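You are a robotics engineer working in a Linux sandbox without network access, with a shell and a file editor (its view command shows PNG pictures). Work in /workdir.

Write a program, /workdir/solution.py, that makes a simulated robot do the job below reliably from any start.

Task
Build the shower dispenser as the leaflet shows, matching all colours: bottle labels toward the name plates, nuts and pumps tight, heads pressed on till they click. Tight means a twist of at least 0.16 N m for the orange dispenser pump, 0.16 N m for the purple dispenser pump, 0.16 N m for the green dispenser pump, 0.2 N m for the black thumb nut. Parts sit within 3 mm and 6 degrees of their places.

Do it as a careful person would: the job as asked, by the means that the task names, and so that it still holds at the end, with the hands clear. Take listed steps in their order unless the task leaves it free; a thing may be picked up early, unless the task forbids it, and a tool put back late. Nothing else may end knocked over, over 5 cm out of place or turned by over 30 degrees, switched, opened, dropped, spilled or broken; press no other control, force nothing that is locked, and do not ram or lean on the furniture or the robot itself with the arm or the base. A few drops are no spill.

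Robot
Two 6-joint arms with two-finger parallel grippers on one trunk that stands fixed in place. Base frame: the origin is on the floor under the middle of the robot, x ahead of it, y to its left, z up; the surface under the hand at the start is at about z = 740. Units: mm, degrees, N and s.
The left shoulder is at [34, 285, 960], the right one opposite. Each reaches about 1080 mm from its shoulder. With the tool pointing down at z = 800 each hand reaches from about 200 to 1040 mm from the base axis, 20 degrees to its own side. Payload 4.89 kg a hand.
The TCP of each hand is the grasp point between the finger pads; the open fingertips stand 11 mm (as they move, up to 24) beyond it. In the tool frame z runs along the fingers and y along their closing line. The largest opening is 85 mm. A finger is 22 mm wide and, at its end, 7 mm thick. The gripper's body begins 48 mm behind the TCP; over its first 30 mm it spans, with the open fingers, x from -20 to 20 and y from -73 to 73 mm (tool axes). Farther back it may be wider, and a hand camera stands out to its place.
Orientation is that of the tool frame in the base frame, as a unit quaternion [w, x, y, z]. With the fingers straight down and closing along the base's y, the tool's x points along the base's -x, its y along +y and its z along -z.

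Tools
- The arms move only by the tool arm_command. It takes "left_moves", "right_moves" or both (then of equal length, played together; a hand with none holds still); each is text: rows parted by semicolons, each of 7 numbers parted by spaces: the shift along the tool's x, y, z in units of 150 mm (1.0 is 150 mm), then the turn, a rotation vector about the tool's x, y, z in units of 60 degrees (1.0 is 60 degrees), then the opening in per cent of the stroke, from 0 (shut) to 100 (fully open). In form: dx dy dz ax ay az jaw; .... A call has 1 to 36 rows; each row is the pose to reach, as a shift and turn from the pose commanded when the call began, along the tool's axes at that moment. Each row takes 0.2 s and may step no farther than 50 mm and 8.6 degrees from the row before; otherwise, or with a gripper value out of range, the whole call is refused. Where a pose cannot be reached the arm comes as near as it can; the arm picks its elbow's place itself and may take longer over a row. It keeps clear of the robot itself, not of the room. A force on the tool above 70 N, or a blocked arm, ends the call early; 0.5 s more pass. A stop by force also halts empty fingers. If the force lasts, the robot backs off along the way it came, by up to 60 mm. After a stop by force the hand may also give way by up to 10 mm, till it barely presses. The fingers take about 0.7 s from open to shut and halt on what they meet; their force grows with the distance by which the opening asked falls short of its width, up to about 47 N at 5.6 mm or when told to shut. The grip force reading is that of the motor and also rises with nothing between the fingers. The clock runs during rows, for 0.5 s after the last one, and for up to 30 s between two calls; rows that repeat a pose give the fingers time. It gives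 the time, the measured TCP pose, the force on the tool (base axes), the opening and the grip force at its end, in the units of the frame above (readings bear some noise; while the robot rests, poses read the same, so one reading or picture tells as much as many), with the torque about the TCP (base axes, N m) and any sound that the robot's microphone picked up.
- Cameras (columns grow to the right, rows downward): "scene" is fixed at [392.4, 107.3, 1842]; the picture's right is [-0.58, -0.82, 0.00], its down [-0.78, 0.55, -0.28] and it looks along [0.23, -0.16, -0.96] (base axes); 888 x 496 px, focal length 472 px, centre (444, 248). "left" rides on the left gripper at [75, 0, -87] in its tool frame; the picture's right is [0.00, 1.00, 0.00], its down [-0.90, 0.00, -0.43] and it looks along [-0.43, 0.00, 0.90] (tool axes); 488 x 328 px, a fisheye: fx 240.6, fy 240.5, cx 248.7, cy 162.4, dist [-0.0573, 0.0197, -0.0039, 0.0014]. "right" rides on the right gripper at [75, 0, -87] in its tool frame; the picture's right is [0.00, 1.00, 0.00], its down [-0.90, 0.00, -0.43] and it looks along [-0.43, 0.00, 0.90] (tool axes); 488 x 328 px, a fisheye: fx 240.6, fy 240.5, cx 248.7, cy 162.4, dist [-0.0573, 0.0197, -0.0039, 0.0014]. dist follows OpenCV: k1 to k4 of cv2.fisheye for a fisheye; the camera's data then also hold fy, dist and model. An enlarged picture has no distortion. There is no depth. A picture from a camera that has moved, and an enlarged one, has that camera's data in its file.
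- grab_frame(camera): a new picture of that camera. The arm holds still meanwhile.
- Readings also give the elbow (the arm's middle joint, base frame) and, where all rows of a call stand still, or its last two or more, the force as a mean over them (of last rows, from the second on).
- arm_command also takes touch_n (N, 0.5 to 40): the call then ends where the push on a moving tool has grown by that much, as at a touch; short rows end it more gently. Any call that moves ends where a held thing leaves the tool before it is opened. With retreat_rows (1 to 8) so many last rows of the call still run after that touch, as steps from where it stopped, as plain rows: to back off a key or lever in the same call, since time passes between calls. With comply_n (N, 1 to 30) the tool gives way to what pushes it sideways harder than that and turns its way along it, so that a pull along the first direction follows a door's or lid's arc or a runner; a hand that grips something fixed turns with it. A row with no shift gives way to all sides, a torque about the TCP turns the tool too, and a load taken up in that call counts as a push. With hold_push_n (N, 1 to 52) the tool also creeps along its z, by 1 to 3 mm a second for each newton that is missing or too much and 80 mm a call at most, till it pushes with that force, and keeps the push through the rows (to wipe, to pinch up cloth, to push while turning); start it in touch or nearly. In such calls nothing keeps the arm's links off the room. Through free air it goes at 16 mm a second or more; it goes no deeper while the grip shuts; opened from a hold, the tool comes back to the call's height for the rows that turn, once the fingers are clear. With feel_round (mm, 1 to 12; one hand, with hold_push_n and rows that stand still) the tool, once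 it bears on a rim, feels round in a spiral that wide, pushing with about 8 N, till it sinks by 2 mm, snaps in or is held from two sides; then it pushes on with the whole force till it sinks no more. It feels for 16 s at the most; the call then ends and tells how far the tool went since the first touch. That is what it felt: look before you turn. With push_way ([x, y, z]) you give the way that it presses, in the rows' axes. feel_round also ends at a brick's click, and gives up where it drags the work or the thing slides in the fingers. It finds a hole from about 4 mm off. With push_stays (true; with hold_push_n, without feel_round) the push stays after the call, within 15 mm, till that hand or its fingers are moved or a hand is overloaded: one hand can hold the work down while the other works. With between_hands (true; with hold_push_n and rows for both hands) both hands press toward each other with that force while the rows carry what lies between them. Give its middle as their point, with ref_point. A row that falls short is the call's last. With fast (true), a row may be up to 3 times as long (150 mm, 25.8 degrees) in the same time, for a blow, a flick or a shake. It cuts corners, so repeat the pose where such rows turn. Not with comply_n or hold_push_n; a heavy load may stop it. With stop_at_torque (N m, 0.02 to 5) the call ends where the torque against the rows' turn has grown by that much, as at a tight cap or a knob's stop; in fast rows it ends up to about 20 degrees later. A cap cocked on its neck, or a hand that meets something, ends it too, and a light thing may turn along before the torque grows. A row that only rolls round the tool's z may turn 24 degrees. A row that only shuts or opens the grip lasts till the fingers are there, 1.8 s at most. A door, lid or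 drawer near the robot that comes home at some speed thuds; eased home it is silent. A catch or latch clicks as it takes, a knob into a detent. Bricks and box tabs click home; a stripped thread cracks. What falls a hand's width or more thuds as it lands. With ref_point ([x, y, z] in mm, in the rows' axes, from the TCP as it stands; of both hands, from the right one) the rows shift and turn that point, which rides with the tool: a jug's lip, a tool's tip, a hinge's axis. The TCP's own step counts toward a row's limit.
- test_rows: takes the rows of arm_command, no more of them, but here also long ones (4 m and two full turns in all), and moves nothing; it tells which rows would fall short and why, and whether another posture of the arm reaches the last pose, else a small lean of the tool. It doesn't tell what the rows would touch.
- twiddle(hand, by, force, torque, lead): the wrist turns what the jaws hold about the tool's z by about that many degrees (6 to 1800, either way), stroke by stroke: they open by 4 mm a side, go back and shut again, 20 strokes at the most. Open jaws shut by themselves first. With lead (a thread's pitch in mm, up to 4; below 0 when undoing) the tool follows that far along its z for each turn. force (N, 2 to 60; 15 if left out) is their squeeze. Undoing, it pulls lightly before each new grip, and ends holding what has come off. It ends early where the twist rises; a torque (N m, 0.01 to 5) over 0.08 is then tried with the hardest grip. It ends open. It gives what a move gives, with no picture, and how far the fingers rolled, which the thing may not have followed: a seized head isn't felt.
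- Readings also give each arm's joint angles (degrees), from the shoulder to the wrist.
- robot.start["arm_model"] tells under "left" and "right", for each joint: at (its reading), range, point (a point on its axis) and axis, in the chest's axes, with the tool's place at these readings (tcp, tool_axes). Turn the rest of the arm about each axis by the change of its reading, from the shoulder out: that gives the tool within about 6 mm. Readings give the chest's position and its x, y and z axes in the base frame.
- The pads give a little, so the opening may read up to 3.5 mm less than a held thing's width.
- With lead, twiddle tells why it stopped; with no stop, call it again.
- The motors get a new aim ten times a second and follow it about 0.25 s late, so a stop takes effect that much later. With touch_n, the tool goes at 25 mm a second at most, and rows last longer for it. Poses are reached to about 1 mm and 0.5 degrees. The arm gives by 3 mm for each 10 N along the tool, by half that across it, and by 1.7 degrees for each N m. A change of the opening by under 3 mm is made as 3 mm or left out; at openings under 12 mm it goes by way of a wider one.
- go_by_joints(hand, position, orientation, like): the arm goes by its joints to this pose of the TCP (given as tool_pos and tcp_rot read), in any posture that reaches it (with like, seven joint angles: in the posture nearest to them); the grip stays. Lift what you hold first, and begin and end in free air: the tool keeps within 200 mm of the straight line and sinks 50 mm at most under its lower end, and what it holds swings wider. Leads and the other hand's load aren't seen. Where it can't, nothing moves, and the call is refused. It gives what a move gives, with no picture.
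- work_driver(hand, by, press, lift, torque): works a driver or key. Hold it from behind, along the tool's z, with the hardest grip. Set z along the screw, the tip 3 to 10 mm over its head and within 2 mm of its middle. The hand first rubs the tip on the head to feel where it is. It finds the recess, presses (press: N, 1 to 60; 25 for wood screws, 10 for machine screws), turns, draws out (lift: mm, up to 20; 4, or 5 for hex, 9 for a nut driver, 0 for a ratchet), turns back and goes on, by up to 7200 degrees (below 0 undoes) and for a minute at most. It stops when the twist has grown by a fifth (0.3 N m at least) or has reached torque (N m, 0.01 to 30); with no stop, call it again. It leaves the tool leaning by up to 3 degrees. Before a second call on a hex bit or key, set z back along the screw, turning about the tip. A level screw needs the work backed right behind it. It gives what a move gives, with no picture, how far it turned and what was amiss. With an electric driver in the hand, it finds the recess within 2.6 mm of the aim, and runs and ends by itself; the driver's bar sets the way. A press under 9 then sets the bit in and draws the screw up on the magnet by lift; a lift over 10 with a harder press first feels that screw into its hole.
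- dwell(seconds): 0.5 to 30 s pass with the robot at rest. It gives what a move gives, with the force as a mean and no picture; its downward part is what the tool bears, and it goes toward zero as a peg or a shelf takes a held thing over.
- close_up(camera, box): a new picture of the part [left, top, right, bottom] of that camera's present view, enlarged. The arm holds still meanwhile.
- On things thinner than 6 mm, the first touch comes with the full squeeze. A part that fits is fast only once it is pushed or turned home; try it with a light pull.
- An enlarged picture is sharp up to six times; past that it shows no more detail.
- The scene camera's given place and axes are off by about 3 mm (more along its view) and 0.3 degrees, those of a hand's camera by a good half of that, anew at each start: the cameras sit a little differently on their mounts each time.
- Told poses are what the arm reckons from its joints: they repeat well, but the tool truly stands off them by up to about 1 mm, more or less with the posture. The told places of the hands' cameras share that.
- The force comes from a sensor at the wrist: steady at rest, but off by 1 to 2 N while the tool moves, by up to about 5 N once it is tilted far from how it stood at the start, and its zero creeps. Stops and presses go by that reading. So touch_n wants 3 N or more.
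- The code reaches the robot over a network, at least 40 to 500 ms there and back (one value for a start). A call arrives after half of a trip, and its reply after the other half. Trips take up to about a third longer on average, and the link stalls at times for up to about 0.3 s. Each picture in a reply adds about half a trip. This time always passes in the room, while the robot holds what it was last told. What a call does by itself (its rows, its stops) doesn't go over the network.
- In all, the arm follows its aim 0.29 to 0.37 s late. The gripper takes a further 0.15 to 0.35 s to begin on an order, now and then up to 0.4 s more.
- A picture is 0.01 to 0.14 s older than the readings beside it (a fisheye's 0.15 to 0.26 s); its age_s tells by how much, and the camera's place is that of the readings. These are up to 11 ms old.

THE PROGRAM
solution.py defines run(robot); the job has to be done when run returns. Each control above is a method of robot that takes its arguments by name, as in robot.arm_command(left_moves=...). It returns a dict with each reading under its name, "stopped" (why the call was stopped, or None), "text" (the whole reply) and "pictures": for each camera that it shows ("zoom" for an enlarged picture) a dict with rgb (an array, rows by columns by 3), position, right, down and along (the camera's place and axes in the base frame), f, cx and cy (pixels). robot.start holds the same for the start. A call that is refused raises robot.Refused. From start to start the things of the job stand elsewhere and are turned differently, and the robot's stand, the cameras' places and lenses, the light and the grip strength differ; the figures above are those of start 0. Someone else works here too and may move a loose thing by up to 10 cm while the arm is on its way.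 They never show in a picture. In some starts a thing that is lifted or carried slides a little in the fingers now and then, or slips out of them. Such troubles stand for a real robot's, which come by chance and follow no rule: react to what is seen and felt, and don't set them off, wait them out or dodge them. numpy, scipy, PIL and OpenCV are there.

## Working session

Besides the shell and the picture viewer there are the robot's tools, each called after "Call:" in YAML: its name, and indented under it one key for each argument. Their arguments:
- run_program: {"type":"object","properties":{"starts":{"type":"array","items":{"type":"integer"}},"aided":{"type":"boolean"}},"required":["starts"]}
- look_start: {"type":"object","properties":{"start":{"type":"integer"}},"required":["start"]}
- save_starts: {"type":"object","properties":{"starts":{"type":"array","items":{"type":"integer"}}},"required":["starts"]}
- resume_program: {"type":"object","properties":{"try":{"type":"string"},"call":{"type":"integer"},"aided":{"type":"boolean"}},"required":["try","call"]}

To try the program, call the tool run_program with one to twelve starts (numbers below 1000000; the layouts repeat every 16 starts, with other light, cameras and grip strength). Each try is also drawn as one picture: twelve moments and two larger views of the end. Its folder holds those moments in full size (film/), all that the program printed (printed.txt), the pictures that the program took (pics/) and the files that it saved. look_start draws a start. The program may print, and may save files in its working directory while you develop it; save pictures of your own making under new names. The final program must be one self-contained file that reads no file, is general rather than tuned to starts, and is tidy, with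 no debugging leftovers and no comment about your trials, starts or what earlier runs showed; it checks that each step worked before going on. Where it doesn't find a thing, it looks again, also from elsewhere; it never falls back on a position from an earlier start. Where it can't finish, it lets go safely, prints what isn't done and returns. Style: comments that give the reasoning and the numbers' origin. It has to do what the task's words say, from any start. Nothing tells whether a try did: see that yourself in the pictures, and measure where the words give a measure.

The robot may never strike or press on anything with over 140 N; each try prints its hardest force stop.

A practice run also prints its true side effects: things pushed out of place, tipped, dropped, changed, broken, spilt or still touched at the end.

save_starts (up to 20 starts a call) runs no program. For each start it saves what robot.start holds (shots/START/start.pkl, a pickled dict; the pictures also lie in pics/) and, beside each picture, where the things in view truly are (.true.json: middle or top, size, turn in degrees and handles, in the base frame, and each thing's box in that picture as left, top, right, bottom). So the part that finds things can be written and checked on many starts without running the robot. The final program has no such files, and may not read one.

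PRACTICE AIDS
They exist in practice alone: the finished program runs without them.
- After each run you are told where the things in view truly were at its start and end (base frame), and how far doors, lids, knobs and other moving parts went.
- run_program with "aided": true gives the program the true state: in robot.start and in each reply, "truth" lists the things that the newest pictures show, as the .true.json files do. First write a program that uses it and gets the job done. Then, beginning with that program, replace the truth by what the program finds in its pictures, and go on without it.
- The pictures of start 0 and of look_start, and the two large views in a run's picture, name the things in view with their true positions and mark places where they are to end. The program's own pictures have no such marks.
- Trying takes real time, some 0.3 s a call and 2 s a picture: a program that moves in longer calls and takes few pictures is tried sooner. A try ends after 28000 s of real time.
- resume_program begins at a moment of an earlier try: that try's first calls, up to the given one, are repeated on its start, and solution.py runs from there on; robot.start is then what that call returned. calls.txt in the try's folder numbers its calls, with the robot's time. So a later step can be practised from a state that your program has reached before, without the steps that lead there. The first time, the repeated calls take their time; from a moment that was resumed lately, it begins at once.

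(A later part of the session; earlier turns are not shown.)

```bash
cd /workdir; sed -n 1,420p dev/src/70_job.py
```

```text
# ---------------------------------------------------------------------------------------------
# Handling the parts
# ---------------------------------------------------------------------------------------------

TOUCH = 5.0  # N; the force reading is off by up to 2 N while the tool moves
# A nut or a pump meets its thread this far over its seat, and a head its catch.
STAND_OFF = {NUT: 7.0, PUMP: 6.0, HEAD: 6.0}
# Pitch, and the twist to reach: the 0.2 and 0.16 N m asked for, with 40 % in hand.
THREADS = {NUT: (1.25, 0.28), PUMP: (3.0, 0.23)}
# The turns about its axis that leave a part the same; the others are round.
ALIKE = {BOTTLE: (0,), HEAD: (0,), BAR: (0, 180)}
# How far the hand may lean on a part that it fits.
LEANS = {BOTTLE: 30, SPACER: 75, BAR: 15, NUT: 0, PUMP: 75, HEAD: 15}
# Where to try again when a part comes down on a rim: two rings, a chamfer's width apart.
RETRIES = [r * turn(a * Z) @ X for r, step in ((1.4, 60), (2.8, 36)) for a in range(0, 360, step)]

# seat is the part's pose in the bracket's frame; mate names the step whose part it goes on.
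Step = collections.namedtuple("Step", "name shape colour seat mate")


def stages(colours):
    """The leaflet's steps. The heights add up from the parts' sizes."""
    bays, studs = list(zip(colours, BAY_Y)), list(zip(("left", "right"), STUD_Y))
    return [
        [Step(f"{c} bottle", BOTTLE, c, upright((0, y, 5), 180), None) for c, y in bays],
        [Step(f"{side} spacer", SPACER, None, upright((0, y, 5)), None) for side, y in studs[::-1]],
        [Step("lock bar", BAR, None, upright((0, 0, 100)), None)],
        [Step(f"{side} nut", NUT, "black", upright((0, y, 108)), None) for side, y in studs],
        [Step(f"{c} pump", PUMP, c, upright((0, y, 113)), f"{c} bottle") for c, y in bays],
        [Step(f"{c} head", HEAD, c, upright((0, y, 138), 180), f"{c} pump") for c, y in bays],
    ]


class Hold:
    """A part in a hand."""

    def __init__(self, arm, thing, grip):
        self.arm, self.thing, self.grip = arm, thing, grip
        # The pads have drawn the part to the middle and squared it; the rest is as it lay.
        seen, planned = inverse(arm.T) @ thing.T, inverse(grip.G)
        self.part = pose(planned[:3, 3] + (seen - planned)[:3, 3] * (1, 0, 1), planned[:3, :3])
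        self.sighted = None  # the part's pose in the hand as the camera has it

    @property
    def firm(self):
        """The opening may read 3.5 mm under a held part's width."""
        return -self.grip.give < self.arm.width - self.grip.width < 3

    def check(self):
        if not self.firm:
            raise Trouble(f"the fingers stand at {self.arm.width:.1f} mm, not on the part")

    def watch(self):
        """Looks whether the part has slid or swung between the pads since the last look."""
        self.check()
        T = self.arm.T
        thing = self.thing.at(T @ (self.part if self.sighted is None else self.sighted))
        views = [self.arm.look(ball(thing.middle, thing.shape.radius + 14)).behind([])]
        pads = apply(T, (tip_reach(self.grip.width) - 6) * Z)
        if self.sighted is None:
            self.sighted = inverse(T) @ fit(thing, views, ways_to_slip(thing, T, pads), (1.5, 1, 1, 0.8)).T
        else:
            slip = inverse(T) @ after_slip(thing, views, T, pads).T @ inverse(self.sighted)
            self.part, self.sighted = slip @ self.part, slip @ self.sighted

    def tool_for(self, goal):
        return goal @ inverse(self.part)

    @property
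    def load(self):
        return apply(self.part, self.thing.shape.skin)


class Job:
    def __init__(self, robot):
        self.bench = Bench(robot)
        self.hold = None
        self.done = set()

    # -- Picking up and putting down ----------------------------------------------------------

    def plan(self, thing, pinches, lean, goals, lay=UPRIGHT):
        bench = self.bench
        ground, others = bench.ground(), bench.others(thing)
        obstacles = Obstacles(ground + others)
        things = [thing]
        if thing.shape is SPACER and tilt_of(thing.T) > 45 and lay == UPRIGHT:  # either end may become the top
            things.append(thing.at(thing.T @ pose(2 * SPACER.bulk, turn(180 * Y))))
        options = [(cost, (t, grip)) for t in things
                   for cost, grip in grips(t, obstacles, pinches, range(-lean, lean + 1, 15), lay)]
        return plan_move(bench.arms, ground, others, bench.floor, options, goals)

    def pick(self, plan, listed):
        """Takes the thing as planned; listed is its entry on the map."""
        bench, (arm, thing, grip, opening, _) = self.bench, plan
        bench.take_note()
        bench.travel(arm, backed_off(thing.T @ grip.G, grip.back), opening)
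        # A last look: someone may have moved it while the arm was on its way.
        view = arm.look(ball(thing.middle, thing.shape.radius + 16)).behind(bench.others(listed))
        seen = fit(slide(thing, [view], (3, 3, 0), 0.6)[0], [view], ON_TABLE, (1.5, 1, 1, 0.8))
        painted = paint_on(seen, view) if thing.colour else None
        if support(seen, [view]) < 0.4 or (painted is not None and painted < 0.3):
            bench.replace(listed, None)
            raise Trouble("it is no longer there")
        self.reach_in(arm, seen.T @ grip.G, grip.back)
        bench.replace(listed, None)
        arm.set_jaw(0)
        self.hold = Hold(arm, seen, grip)
        if not self.hold.firm:
            arm.mishaps.append(arm.T)
        self.hold.watch()

    @staticmethod
    def reach_in(arm, T, back):
        """Takes the open fingers round a part, ready to stop if they meet anything."""
        arm.go(backed_off(T, back))
        arm.move(T, touch_n=TOUCH)
        if norm(arm.T[:3, 3] - T[:3, 3]) > 2.5:
            arm.mishaps.append(T)
            arm.go(backed_off(T, back))
            raise Trouble("the fingers did not get round it")

    def carry(self, goal):
        """Takes the held part to over its goal."""
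        hold = self.hold
        self.bench.travel(hold.arm, hold.tool_for(goal), load=hold.load)
        hold.watch()

    def lower(self, goal, reach=4.0):
        """Lets the held part down till it touches; gives its height over the goal."""
        arm, T = self.hold.arm, self.hold.tool_for(goal)
        arm.go(at_height(T, max(arm.T[2, 3], T[2, 3])))
        if arm.T[2, 3] < T[2, 3] + 12 or arm.move(shifted(T, 10 * Z), touch_n=TOUCH):
            arm.move(shifted(T, -reach * Z), step=1.5, touch_n=TOUCH)
        self.hold.check()
        return arm.T[2, 3] - T[2, 3]

    def let_go(self):
        hold, self.hold = self.hold, None
        hold.arm.set_jaw(max(hold.grip.width, hold.arm.width) + LET_GO)
        hold.arm.go(backed_off(hold.arm.T, hold.grip.back))

    def put_down(self, goal):
        self.carry(goal)
        self.lower(goal, reach=8)
        self.bench.loose.append(self.hold.thing.at(self.hold.arm.T @ self.hold.part))
        self.let_go()

    def insert(self, goal):
        """Lets the held part down into its place, trying round it if it lands on a rim."""
        arm = self.hold.arm
        for aside in [np.zeros(3)] + RETRIES:
            if self.lower(shifted(goal, aside)) < 3.0:
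                return
            arm.go(shifted(arm.T, 4 * Z))
            self.hold.watch()
        raise Trouble("it does not go in")

    def free_spots(self, thing):
        """Places on the board with room round them, the roomiest and nearest first."""
        bench = self.bench
        spots = apply(bench.board, [(x, side * y, 0) for x in (-110, -60, -10)
                                    for y in range(170, 340, 40) for side in (1, -1)])
        room = Obstacles(bench.others(thing)).gaps(spots + 20 * Z, 90.0)
        costs = 90 - room + np.linalg.norm(spots - thing.middle, axis=1) / 10
        return spots[np.argsort(costs)[:3]]

    def move_aside(self, thing, lay):
        """Takes a part to a free spot and puts it down in a given way; False if it can't be done."""
        spots = self.free_spots(thing)

        def goals(grip):
            R, lying = turn(swing(grip.up, Z)), abs(grip.up[2]) < 0.8
            R = turn(-heading(R @ (Z if lying else X)) * Z) @ R
            for (rank, spot), yaw in itertools.product(enumerate(spots), range(0, 360, 30)):
                # A part with its top toward the robot is taken with the hand leaning that way.
                yield 4 * rank + lying * abs(yaw - 180) / 6, resting(thing.shape, turn(yaw * Z) @ R, spot, spot[2])

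        pinches, lean = (rough_pinches(thing), 60) if lay == AS_IT_LIES else (PINCHES[thing.shape], 165)
        plan = self.plan(thing, pinches, lean, goals, lay)
        if plan:
            self.pick(plan, thing)
            self.put_down(plan.goal)
        return bool(plan)

    def shove(self, thing):
        """Pushes a part out of a tight spot with the shut fingertips; False if it can't be done."""
        bench = self.bench
        plan = plan_shove(bench.arms, bench.ground(), bench.others(thing), bench.floor, thing)
        if plan:
            arm, T, way = plan
            bench.take_note()
            bench.travel(arm, backed_off(T, 50), opening=0)
            arm.mishaps.append(T)  # should it take a second shove, that is made another way
            if arm.move(T, touch_n=TOUCH):
                arm.move(shifted(T, way), touch_n=20)  # the bar, the heaviest, slides at about 10 N
                gone = max(norm((arm.T - T)[:3, 3]) - Obstacles([thing]).hand_gap(T, 0), 0)
                bench.replace(thing, thing.at(shifted(thing.T, gone * unit(way))))
            arm.go(backed_off(arm.T, 50))
            arm.way_in = []
        return bool(plan)

    def rearrange(self, thing):
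        """Stands a part up at a free spot, or else does what comes nearest to that."""
        lays = {PUMP: (ON_ITS_SIDE,), BAR: (UPRIGHT,)}.get(thing.shape, (UPRIGHT, ON_ITS_SIDE))
        if not (any(self.move_aside(thing, lay) for lay in (*lays, AS_IT_LIES)) or self.shove(thing)):
            raise Trouble("there is no room to take it")

    def free_hand(self, step):
        """Sets down what the hand still holds after a step has failed."""
        bench, hold = self.bench, self.hold
        loose = step.name not in bench.fitted
        if loose and hold.firm:
            home = hold.thing.T
            if hold.thing.shape is SPACER:  # its peg is as hard to hit as its stud
                home = upright(self.free_spots(hold.thing)[0], yaw_of(hold.arm.T @ hold.part))
            with contextlib.suppress(Trouble):
                self.put_down(home)
        if self.hold and loose and hold.firm:  # no way home: down to whatever lies under it
            drop = apply(hold.arm.T, hold.load)[:, 2].min() - bench.floor + BOARD_THICK
            with contextlib.suppress(Trouble):
                hold.arm.move(shifted(hold.arm.T, -drop * Z), touch_n=TOUCH)
        if self.hold:
            with contextlib.suppress(Trouble):
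                self.let_go()

    def recover(self, step):
        """Frees the hand, and finds a lost part: till it is on the map, a hand might run into it."""
        bench, hold = self.bench, self.hold
        kind, seat = (step.shape, step.colour), bench.bracket.T @ step.seat
        if hold:
            over_seat = norm((hold.arm.T @ hold.part - seat)[:2, 3]) < 25
            self.free_hand(step)
            if over_seat and kind in bench.missing() and step.name not in bench.fitted:
                bench.fitted[step.name] = Thing(step.shape, seat, step.colour)  # it may have fallen in
                with contextlib.suppress(Trouble):
                    self.inspect(step)
        if kind in bench.missing():
            with contextlib.suppress(Trouble):
                bench.survey([kind])

    # -- Fitting ------------------------------------------------------------------------------

    def measure_seat(self, arm, step):
        """Where a part has to go, as this arm sees it."""
        bench = self.bench
        nominal = bench.bracket.T @ step.seat
        mate = bench.fitted.get(step.mate, bench.bracket)
        whole = step.shape in (BOTTLE, BAR)
        top = apply(bench.bracket.T, (*step.seat[:2, 3], max(STUD_TOP, step.seat[2, 3]) - 2))
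        views = bench.study(arm, mate.points if whole else ball(top, 8), mate)
        ways = ON_TABLE if whole else FREE[:, :2]
        seen = fit(slide(mate, views, (3, 3, 0), 0.5)[0], views, ways, (1.2, 1, 0.8, 0.8))
        if support(seen, views) < 0.4:
            raise Trouble("its place is not to be seen")
        if whole:
            bench.bracket = seen
        if step.mate:
            return pose((*seen.T[:2, 3], nominal[2, 3]), nominal[:3, :3])
        return seen.T @ step.seat

    def place(self, step):
        """Takes a part to its place, and keeps hold of it.

        False if it lay so badly that it has only been set down better.
        """
        bench = self.bench
        nominal = bench.bracket.T @ step.seat
        thing = bench.locate(step.shape, step.colour, nominal[:3, 3])
        stand_off = STAND_OFF.get(step.shape, 0) * Z
        spins = [upright((0, 0, 0), a) for a in ALIKE.get(step.shape, range(0, 360, 30))]
        pinches = [pinch for pinch in PINCHES[step.shape] if pinch.cost == 0]
        plan = self.plan(thing, pinches, LEANS[step.shape],
                         lambda grip: [(0, shifted(nominal, stand_off) @ spin) for spin in spins])
        if not plan:
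            self.rearrange(thing)
            return False
        seat = self.measure_seat(plan.arm, step)
        goal = seat @ inverse(nominal) @ plan.goal
        self.pick(plan, thing)
        self.carry(goal)
        self.insert(goal)
        bench.fitted[step.name] = Thing(step.shape, seat, step.colour)
        return True

    def stance_over(self, step, height, opening, yaws=(0, -45, 45, -90, 90)):
        """An arm and an upright tool pose, with the fingertips this high on a fitted part."""
        bench = self.bench
        part = bench.fitted[step.name]
        obstacles = Obstacles(bench.others(part))
        tcp = part.T[:3, 3] + (height + tip_reach(opening)) * Z
        stances = [(arm, tool_down(tcp, yaw)) for arm in bench.arms for yaw in yaws]
        stances = [(arm, T) for arm, T in stances
                   if arm.reaches(shifted(T, 45 * Z)) and obstacles.hand_gap(T, opening + LET_GO) > 1]
        if not stances:
            raise Trouble("no hand gets at it")
        return min(stances, key=lambda s: norm(s[0].T[:3, 3] - tcp) + abs(s[0].solve(s[1]).roll)
                   + 10 * s[0].dislike(s[1]))

    def regrip(self, step, height, **options):
        """Puts the open fingers upright round a part that stands this far over its seat."""
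        pinch = PINCHES[step.shape][0]
        arm, T = self.stance_over(step, height + 3.5, pinch.width, **options)
        grip = Grip(inverse(shifted(self.bench.fitted[step.name].T, height * Z)) @ T, pinch.width, pinch.give, Z, 45)
        self.bench.travel(arm, backed_off(T, grip.back), pinch.width + LET_GO)
        self.reach_in(arm, T, grip.back)
        self.hold = Hold(arm, self.bench.fitted[step.name].at(T @ inverse(grip.G)), grip)

    def twiddle(self, by, lead, **options):
        """Turns what the hand is round; gives the degrees that the fingers rolled."""
        arm = self.hold.arm
        arm.call("twiddle", hand=arm.side, by=by, force=15, lead=lead, **options)
        arm.jaw = min(arm.width, FULL_OPEN)
        rolled = re.search(r"fingers rolled: (-?[\d.]+)", arm.text)
        return float(rolled[1]) if rolled else 0.0

    def tighten(self, step, height):
        """Screws a nut or pump down till the twist is reached."""
        lead, torque = THREADS[step.shape]
        hold = self.hold
        if hold:
            tips = apply(inverse(hold.part), tip_reach(hold.grip.width) * Z)
            if tilt_of(hold.part) < 176 or norm(tips[:2]) > 2 or tips[2] > 7:
                self.let_go()  # the wrist has to turn about the part's axis, with a full grip
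        if not self.hold:
            self.regrip(step, height)
        left = 1.6 * 360 * STAND_OFF[step.shape] / lead
        while left > 0:
            left -= max(self.twiddle(1800, lead, torque=torque), 200)
            if "rose to the torque" in self.hold.arm.text:
                return self.let_go()
            if self.hold.arm.stopped:
                break
        self.let_go()
        raise Trouble("it does not get tight")

    @staticmethod
    def push(arm, forces, stir=0.0):
        """Presses down harder and harder, stirring by so many mm; True as soon as it clicks."""
        arm.heard = ""
        for force in forces:
            rows = [(shifted(arm.T, stir * turn(a * Z) @ X), arm.jaw) for a in range(0, 420, 60)]
            arm.play(rows + [(arm.T, arm.jaw)], hold_push_n=force, push_way=(-arm.T[2, :3]).tolist())
            if "snap" in arm.heard:
                return True
        return False

    def press(self, step, height):
        """Presses a head on till it clicks.

        The grip keeps it straight till it sticks on its stem, which takes 20 N. The grip slides
        at about 30 N, so the rest is for the shut fingertips.
        """
        if self.hold:
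            arm, seated = self.hold.arm, self.hold.tool_for(self.bench.fitted[step.name].T)
            clicked = self.push(arm, [16])
            if not clicked and (arm.T - seated)[2, 3] > STAND_OFF[HEAD] + 0.8:  # on the stem's rim
                clicked = self.push(arm, (10, 10), stir=1.5)
            clicked = clicked or self.push(arm, (21, 26))
            self.let_go()
            if clicked:
                return
        arm, T = self.stance_over(step, HEAD.points[:, 2].max() + height, 0)
        self.bench.travel(arm, shifted(T, 15 * Z), opening=0)
        arm.move(shifted(T, -5 * Z), step=2.0, touch_n=TOUCH)
        self.push(arm, (22, 30, 38, 46, 52))
        arm.go(shifted(T, 25 * Z))

    def align(self, step, height, turned):
        """Turns a head back on its stem, with less twist than would loosen the pump."""
        yaw = yaw_of(self.bench.fitted[step.name].T) + turned
        self.regrip(step, height, yaws=[yaw + a + b for a in (0, 180) for b in (0, -20, 20)])
        arm = self.hold.arm
        arm.set_jaw(0)
        self.hold.check()
        arm.move(pose(arm.T[:3, 3], turn(-turned * Z) @ arm.T[:3, :3]), stop_at_torque=0.12)
        self.let_go()

    def inspect(self, step):
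        """Looks at a fitted part; gives its height over its seat and how far it is turned.

        A part that is not there, or askew, is taken off the list of fitted ones.
        """
        bench = self.bench
        part = bench.fitted[step.name]
        views = bench.study(bench.nearest_arm(part.middle), part.points, part)
        guesses = [part.at(part.T @ upright(up * Z, yaw)) for up in np.arange(0, STAND_OFF.get(step.shape, 0) + 3, 2)
                   for yaw in ((0, -12, 12) if step.shape is HEAD else (0,))]
        seen = max((fit(g, views, FREE, CLOSING_IN[2:]) for g in guesses), key=lambda g: support(g, views))
        if not plain_to_see(seen, views):
            seen = recognise(step.shape, step.colour, views, part.middle, bench.ground() + bench.others(part))
        if seen is None:
            del bench.fitted[step.name]
            raise Trouble("it is not in its place")
        off = inverse(part.T) @ seen.T
        high, turned = off[2, 3], yaw_of(off) if step.shape in ALIKE else 0.0
        faces = step.shape is not BOTTLE or max(s or 0 for s in label_signs(seen, views)[1:]) < 0.2
        if (norm((seen.middle - part.middle)[:2]) > 2.8 or tilt_of(off) > 5 or not faces
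                or (step.shape not in STAND_OFF and (high > 2.8 or abs(turned) > 5))):
            del bench.fitted[step.name]
            bench.loose.append(seen)
            raise Trouble("it sits askew")
        return high, turned

    def fit_part(self, step):
        """One attempt at a step, from wherever an earlier one has left the part."""
        if step.name in self.bench.fitted:
            height, turned = self.inspect(step)
        elif self.place(step):
            height, turned = STAND_OFF.get(step.shape, 0), 0.0
        else:
            return
        if step.shape in THREADS:
            self.tighten(step, height)
        elif step.shape is HEAD:
            if abs(turned) > 3:
                self.align(step, height, turned)
            if height > 1.5:
                self.press(step, height)
        elif self.hold:
```

```bash
cd /workdir; sed -n 420,470p dev/src/70_job.py; cat dev/src/00_head.py dev/src/10_shapes.py
```

```text
        elif self.hold:
            self.let_go()
        height, turned = self.inspect(step)
        if height > 2.5 or abs(turned) > 4.5:
            raise Trouble(f"it stands {height:.1f} mm high and is turned by {turned:.0f} degrees")
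        self.done.add(step.name)

    def do_stage(self, stage):
        """Fits a stage's parts, whose order is free. True if all are done."""
        pending, troubles = collections.deque(stage), collections.Counter()
        for _ in range(6 * len(stage) + 6):
            step = pending[0]
            try:
                self.fit_part(step)
            except Trouble as trouble:
                print(f"{step.name}: {trouble}")
                self.recover(step)
                troubles[step.name] += 1
                pending.rotate(-1)
            if step.name in self.done or troubles[step.name] > 6:
                pending = collections.deque(other for other in pending if other is not step)
            if not pending:
                break
        return all(step.name in self.done for step in stage)

    def build(self):
        self.bench.take_bearings()
        self.bench.survey([(BOTTLE, colour) for colour in COLOURS])
        all(self.do_stage(stage) for stage in stages(self.bench.colours))


def run(robot):
    job = Job(robot)
    try:
        job.build()
    except Trouble as trouble:
        print(trouble)
    for arm in job.bench.arms:
        with contextlib.suppress(Trouble):
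            job.bench.park(arm)
    undone = [step.name for stage in stages(COLOURS) for step in stage if step.name not in job.done]
    print("Not done: " + ", ".join(undone) if undone else "The dispenser is built.")
"""Builds the three-bottle shower dispenser of the leaflet.

Order of the leaflet: bottles, spacer tubes, lock bar, thumb nuts, pumps, heads.
Each part is found by fitting its shape to pictures of the hand cameras, gripped where the
hand has room, measured again in the fingers, fitted by touch and then checked.

Units: mm, degrees, N, N m. A pose is a 4 x 4 matrix in the robot's base frame.
"""
import collections
import contextlib
import copy
import functools
import heapq
import itertools
import re

import cv2
import numpy as np
from scipy.spatial.transform import Rotation


class Trouble(Exception):
    """A step did not work out; whoever catches it looks again and retries."""


# ---------------------------------------------------------------------------------------------
# Poses
# ---------------------------------------------------------------------------------------------

X, Y, Z = np.eye(3)
DOWN = np.diag([-1.0, 1.0, -1.0])  # fingers down, closing along y, camera on the robot's side


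def vec(*values):
    return np.array(values, float)


def norm(v):
    return float(np.linalg.norm(v))


def unit(v):
    return v / max(norm(v), 1e-9)


def wrap(angle, period=360.0):
    return (angle + period / 2) % period - period / 2


def turn(rotvec):
    """Rotation matrix of a rotation vector in degrees."""
    return cv2.Rodrigues(np.radians(np.asarray(rotvec, float)))[0]


def turn_of(R):
    """Rotation vector, in degrees, of a rotation matrix."""
    return np.degrees(Rotation.from_matrix(R).as_rotvec())


def swing(a, b):
    """The smallest turn (rotation vector) that takes the unit vector a to b."""
    axis = np.cross(a, b)
    angle = np.degrees(np.arctan2(norm(axis), a @ b))
    return angle * (unit(axis) if norm(axis) > 1e-9 else X)


def pose(p=(0, 0, 0), R=None):
    T = np.eye(4)
    T[:3, 3] = p
    if R is not None:
        T[:3, :3] = R
    return T


def upright(p, yaw=0.0):
    return pose(p, turn(yaw * Z))


def inverse(T):
    return pose(-T[:3, :3].T @ T[:3, 3], T[:3, :3].T)


def apply(T, points):
    return np.asarray(points, float) @ T[:3, :3].T + T[:3, 3]


def shifted(T, by):
    return pose(T[:3, 3] + by, T[:3, :3])


def at_height(T, z):
    return shifted(T, (z - T[2, 3]) * Z)


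def tilt_of(T):
    """Angle between a thing's own z and the vertical."""
    return float(np.degrees(np.arccos(np.clip(T[2, 2], -1, 1))))


def heading(v):
    return float(np.degrees(np.arctan2(v[1], v[0])))


def yaw_of(T):
    """Heading of a thing's own x once the thing is set upright the shortest way."""
    return heading(turn(swing(T[:3, 2], Z)) @ T[:3, 0])


def tool_down(p, yaw=0.0, lean=(0, 0, 0)):
    """A tool pose: fingers down, turned by yaw, then leant about a level rotation vector."""
    return pose(p, turn(lean) @ turn(yaw * Z) @ DOWN)


def yaw_and_lean(T):
    lean = swing(-Z, T[:3, 2])
    return heading(-(turn(-lean) @ T[:3, 0])), lean


# ---------------------------------------------------------------------------------------------
# Shapes. All sizes are measured on the kit, in pictures from known camera places.
# ---------------------------------------------------------------------------------------------

def box_distance(points, half, radius):
    """Signed distance of points from a centred box whose upright edges are rounded."""
    d = np.abs(points) - half
    x, y, z = d[..., 0] + radius, d[..., 1] + radius, d[..., 2]
    side = np.hypot(np.maximum(x, 0), np.maximum(y, 0)) + np.minimum(np.maximum(x, y), 0) - radius
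    return np.hypot(np.maximum(side, 0), np.maximum(z, 0)) + np.minimum(np.maximum(side, z), 0)


class Block:
    """A convex piece: a box whose upright edges are rounded (a cylinder, if fully so).

    bevel rounds off the (bottom, top) edges; it shows in pictures but is too small to count
    for collisions.
    """

    def __init__(self, x, y, z, radius=0.0, bevel=(0.0, 0.0)):
        self.centre = np.mean([x, y, z], axis=1)
        self.half = np.ptp(np.array([x, y, z], float), axis=1) / 2
        self.radius = radius
        self.slack = 0.15 + 0.5 * max(*bevel, radius if radius < self.half[0] else 0)
        steps = 1 if radius == 0 else 3 if radius < 3 else 8
        angles = np.radians([90 * (q + (i + 0.5) / steps) for q in range(4) for i in range(steps)])
        out = np.c_[np.cos(angles), np.sin(angles)]
        rim = self.centre[:2] + np.sign(out) * (self.half[:2] - radius) + out * radius
        rings = []
        for level, inward, size in ((min(z), 1, bevel[0]), (max(z), -1, bevel[1])):
            for a in np.radians([0, 45, 90] if size else [0]):
                height = level + inward * size * (1 - np.sin(a))
                rings.append(np.c_[rim - out * size * (1 - np.cos(a)), np.full(len(rim), height)])
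        self.points = np.vstack(rings)

    def entry(self, eye, rays):
        """After how many ray lengths each ray enters this piece; infinite if it misses.

        Eye and rays are in the owner's frame. The piece is shrunk a little, so that it does not
        hide its own edges.
        """
        start, half = eye - self.centre, self.half - self.slack
        rays = np.where(np.abs(rays) < 1e-9, 1e-9, rays)
        a, b = (-half - start) / rays, (half - start) / rays
        enter, leave = np.minimum(a, b).max(1), np.maximum(a, b).min(1)
        if self.radius >= self.half[0]:
            square = (rays[:, :2] ** 2).sum(1)
            mid = -(rays[:, :2] @ start[:2]) / square
            root = np.sqrt(np.maximum(mid ** 2 - (start[:2] @ start[:2] - half[0] ** 2) / square, 0))
            enter, leave = np.maximum(enter, mid - root), np.minimum(leave, mid + root)
        return np.where(leave > np.maximum(enter, 0), enter, np.inf)


def about(middle, half):
    return middle - half, middle + half


def rod(diameter, z, at=(0, 0), bevel=(0.0, 0.0)):
    r = diameter / 2
    return Block(about(at[0], r), about(at[1], r), z, r, bevel)


def ring(diameter, z, at=(0, 0), count=20):
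    """A level circle as short segments."""
    a = np.linspace(0, 2 * np.pi, count + 1)
    r = diameter / 2 / np.cos(np.pi / count)  # so that the segments' middles lie on the circle
    corners = np.c_[at[0] + r * np.cos(a), at[1] + r * np.sin(a), np.full(count + 1, z)]
    return np.stack([corners[:-1], corners[1:]], 1)


def trace(corners, z, step=6.0):
    """A level polyline as short segments."""
    segments = []
    for a, b in zip(corners, corners[1:]):
        ends = np.linspace((*a, z), (*b, z), int(norm(np.subtract(a, b)) / step) + 2)
        segments.append(np.stack([ends[:-1], ends[1:]], 1))
    return np.vstack(segments)


def oblong(x, y, z, step=6.0):
    return trace([(x[0], y[0]), (x[1], y[0]), (x[1], y[1]), (x[0], y[1]), (x[0], y[0])], z, step)


def skin(blocks, spacing):
    """Points spread over the blocks, to test them against obstacles."""
    points = []
    for b in blocks:
        axes = [np.linspace(c - h, c + h, int(2 * h / spacing) + 2) for c, h in zip(b.centre, b.half)]
        grid = np.stack(np.meshgrid(*axes), -1).reshape(-1, 3)
        depth = box_distance(grid - b.centre, b.half, b.radius)
        points.append(grid[(depth > -0.7 * spacing) & (depth < 0.01)])
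        if b.radius:
            points.append(b.points[::2])
    return np.vstack(points)


class Shape:
    """Convex blocks, of which some count as outline, and further sharp edges (marks)."""

    def __init__(self, blocks, marks=(), outlined=slice(None)):
        self.blocks, self.outlined = blocks, blocks[outlined]
        self.marks = np.vstack(marks) if marks else np.zeros((0, 2, 3))
        self.points = np.vstack([b.points for b in blocks])
        self.bulk = np.average([b.centre for b in blocks], 0, [b.half.prod() for b in blocks])
        self.radius = np.linalg.norm(self.points - self.bulk, axis=1).max()

    def skin(self):
        return skin(self.blocks, 12)


BAY_Y = (58.0, 0.0, -58.0)
STUD_Y = (104.0, -104.0)
PLATE_TOP, STUD_TOP = 5.0, 121.0

# A part's frame: z along its axis, up when fitted; x toward its label or nozzle.
# Its first block is the one that bears its colour.
BOTTLE = Shape([Block((-22, 22), (-22, 22), (0, 92), 3.5, (1.8, 0.3)),
                rod(22.5, (92, 120), bevel=(0, 1.6))], [ring(17, 120)])
SPACER = Shape([rod(15, (0, 95))], [ring(15, 95), ring(9.6, 95)])
BAR = Shape([Block((-20, 20), (-118, 118), (0, 8))],
            [oblong((-20, 20), (-118, 118), 8)] + [ring(24.8, 8, (0, y)) for y in BAY_Y]
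            + [ring(9.6, 8, (0, y), 12) for y in STUD_Y], outlined=slice(0))
NUT = Shape([rod(25.7, (3.8, 14)), rod(16.5, (0, 3.8))],
            [ring(25.7, 14), ring(9.5, 14, count=14), ring(9.5, 0, count=14), ring(16.5, 0)])
PUMP = Shape([rod(32.8, (0, 17)), rod(8, (17, 34), bevel=(0, 1.0)), rod(5, (-66, 0))],
             [ring(32.8, 17), ring(6, 34, count=12)])
HEAD = Shape([rod(21, (0, 19), bevel=(0, 2.2)),
              Block((9, 24.8), (-3.8, 3.8), (12.3, 18), 1.2, (1.2, 1.2))],
             [ring(18.1, 19), ring(20.8, 0), ring(10, 0, count=12)])

# The bracket's frame: origin under its middle, x away from the name plates, y along it.
BRACKET = Shape([rod(8, (PLATE_TOP, STUD_TOP), (0, y), (0, 1.2)) for y in STUD_Y]
                + [Block((-30, 30), (-118, 118), (0, PLATE_TOP)),
                   Block((-30, -23), (-87, 87), (PLATE_TOP, 22)),
                   Block((23, 30), (-87, 87), (PLATE_TOP, 34))]
                + [Block((-23, 23), about(y, half), (PLATE_TOP, 20))  # the walls between the bays
                   for y, half in ((-84, 3), (-29, 6), (29, 6), (84, 3))],
                [ring(5.6, STUD_TOP, (0, y), 12) for y in STUD_Y]
                + [trace([(-29.3, 89 * s), (-29.3, 117.3 * s), (29.3, 117.3 * s), (29.3, 89 * s)],
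                         PLATE_TOP, 4.0) for s in (1, -1)], outlined=slice(2))

# The parts board's frame: origin in the middle of its top, axes as the bracket's.
BOARD_HALF, BOARD_THICK = vec(165, 390), 9.0
BRACKET_AT, BAR_AT = vec(45, 0, 0), vec(-95, 0, 12)
PEGS_AT = (vec(0, 230, 0), vec(0, 310, 0))
RACK_SEATS = [vec(110, y, 76) for y in (-214, -280, -346)]
BOARD = Shape([Block(about(0, BOARD_HALF[0]), about(0, BOARD_HALF[1]), (-BOARD_THICK, 0))],
              [oblong(about(0, BOARD_HALF[0]), about(0, BOARD_HALF[1]), 0, 15.0)], outlined=slice(0))
WOODWORK = Shape([Block(about(110, 22), about(-280, 98), (68, 76))]  # the rack for the pumps
                 + [Block(about(110, 22), about(y, 5), (0, 68)) for y in (-187, -373)]
                 + [Block(about(45 + x, 6), about(y, 15), (0, 6))  # the stops round the bracket
                    for x in (-37, 37) for y in (-99, 99)]
                 + [Block(about(45, 20), about(y, 6), (0, 6)) for y in (-125, 125)]
                 + [Block(about(-95, 25), about(y, 5), (0, 12)) for y in (-81, 81)]  # under the bar
                 + [rod(8, (0, 14), at[:2]) for at in PEGS_AT])
# The table ends 215 mm before the board's middle and 700 mm to either side, close to walls.
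TABLE_FRONT, TABLE_SIDE = -215.0, 700.0
TABLE = Shape([Block((TABLE_FRONT, 620), about(0, TABLE_SIDE), (-BOARD_THICK - 100, -BOARD_THICK))])
WALLS = Shape([Block((-900, 900), (s * (TABLE_SIDE + 5), s * 900), (-700, 900)) for s in (1, -1)]
              + [Block((600, 900), (-900, 900), (-700, 900))])

# The leaflet is an A3 card that leans back by 27 degrees. Its frame: origin in the middle of its
# lower edge, x up the card, z out of its face.
LEAFLET = Shape([Block((0, 297), (-210, 210), (-4, 0))], [oblong((0, 297), (-210, 210), 0, 12.0)],
                outlined=slice(0))
LEAFLET_LEAN = turn(-63 * Y)
# Wide views place it to about 15 mm.
LEAFLET_ROOM = Shape([Block((-20, 320), (-232, 232), (-60, 18))])


# The gripper, in its tool frame. The sizes are those of the robot's description.
CAMERA = pose((75, 0, -87), np.array([[0, 1, 0], [-0.9026, 0, -0.4305], [-0.4305, 0, 0.9026]]).T)
FULL_OPEN = 85.0
# The robot's trunk, in the base frame. The wrist is kept 110 mm off it: its own 60 mm and the
# margin at which the robot refuses to go on.
TRUNK = Block((-130, 110), (-330, 330), (0, 1050))


def tip_reach(opening):
    """How far the fingertips stand beyond the TCP: 11 mm open, 24 mm nearly shut.

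    The fingers swing on 57 mm links, which stand straight at an opening of 11 mm.
    """
    return np.sqrt(57.4 ** 2 - (opening / 2 - 5.5) ** 2) - 32.9


def finger_blocks(opening):
    """Both fingers: tip, upper half of the pad and the links up to the gripper's body."""
    tip, y = tip_reach(opening), opening / 2
    blocks = []
    for s in (1, -1):
        blocks += [Block((-11, 11), (s * y, s * (y + 8)), (tip - 16, tip)),
                   Block((-11, 11), (s * y, s * (y + 14)), (tip - 38, tip - 16)),
                   Block((-19, 19), (s * min(y + 3, 25), s * (y + 33)), (-48, tip - 38))]
    return blocks


HAND_BODY = [Block((-20, 20), (-73, 73), (-78, -48)), rod(80, (-150, -78)),
             Block((55, 98), (-22, 22), (-118, -72)), Block((35, 75), (-12, 12), (-135, -100))]


class Thing:
    """A shape at a pose."""

    def __init__(self, shape, T, colour=None):
        self.shape, self.T, self.colour = shape, T, colour

    def at(self, T):
        return Thing(self.shape, T, self.colour)

    @property
    def points(self):
        return apply(self.T, self.shape.points)

    @property
    def middle(self):
        return apply(self.T, self.shape.bulk)

    def entry(self, eye, rays):
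        eye, rays = apply(inverse(self.T), eye), rays @ self.T[:3, :3]
        return np.min([b.entry(eye, rays) for b in self.shape.blocks], axis=0)
```

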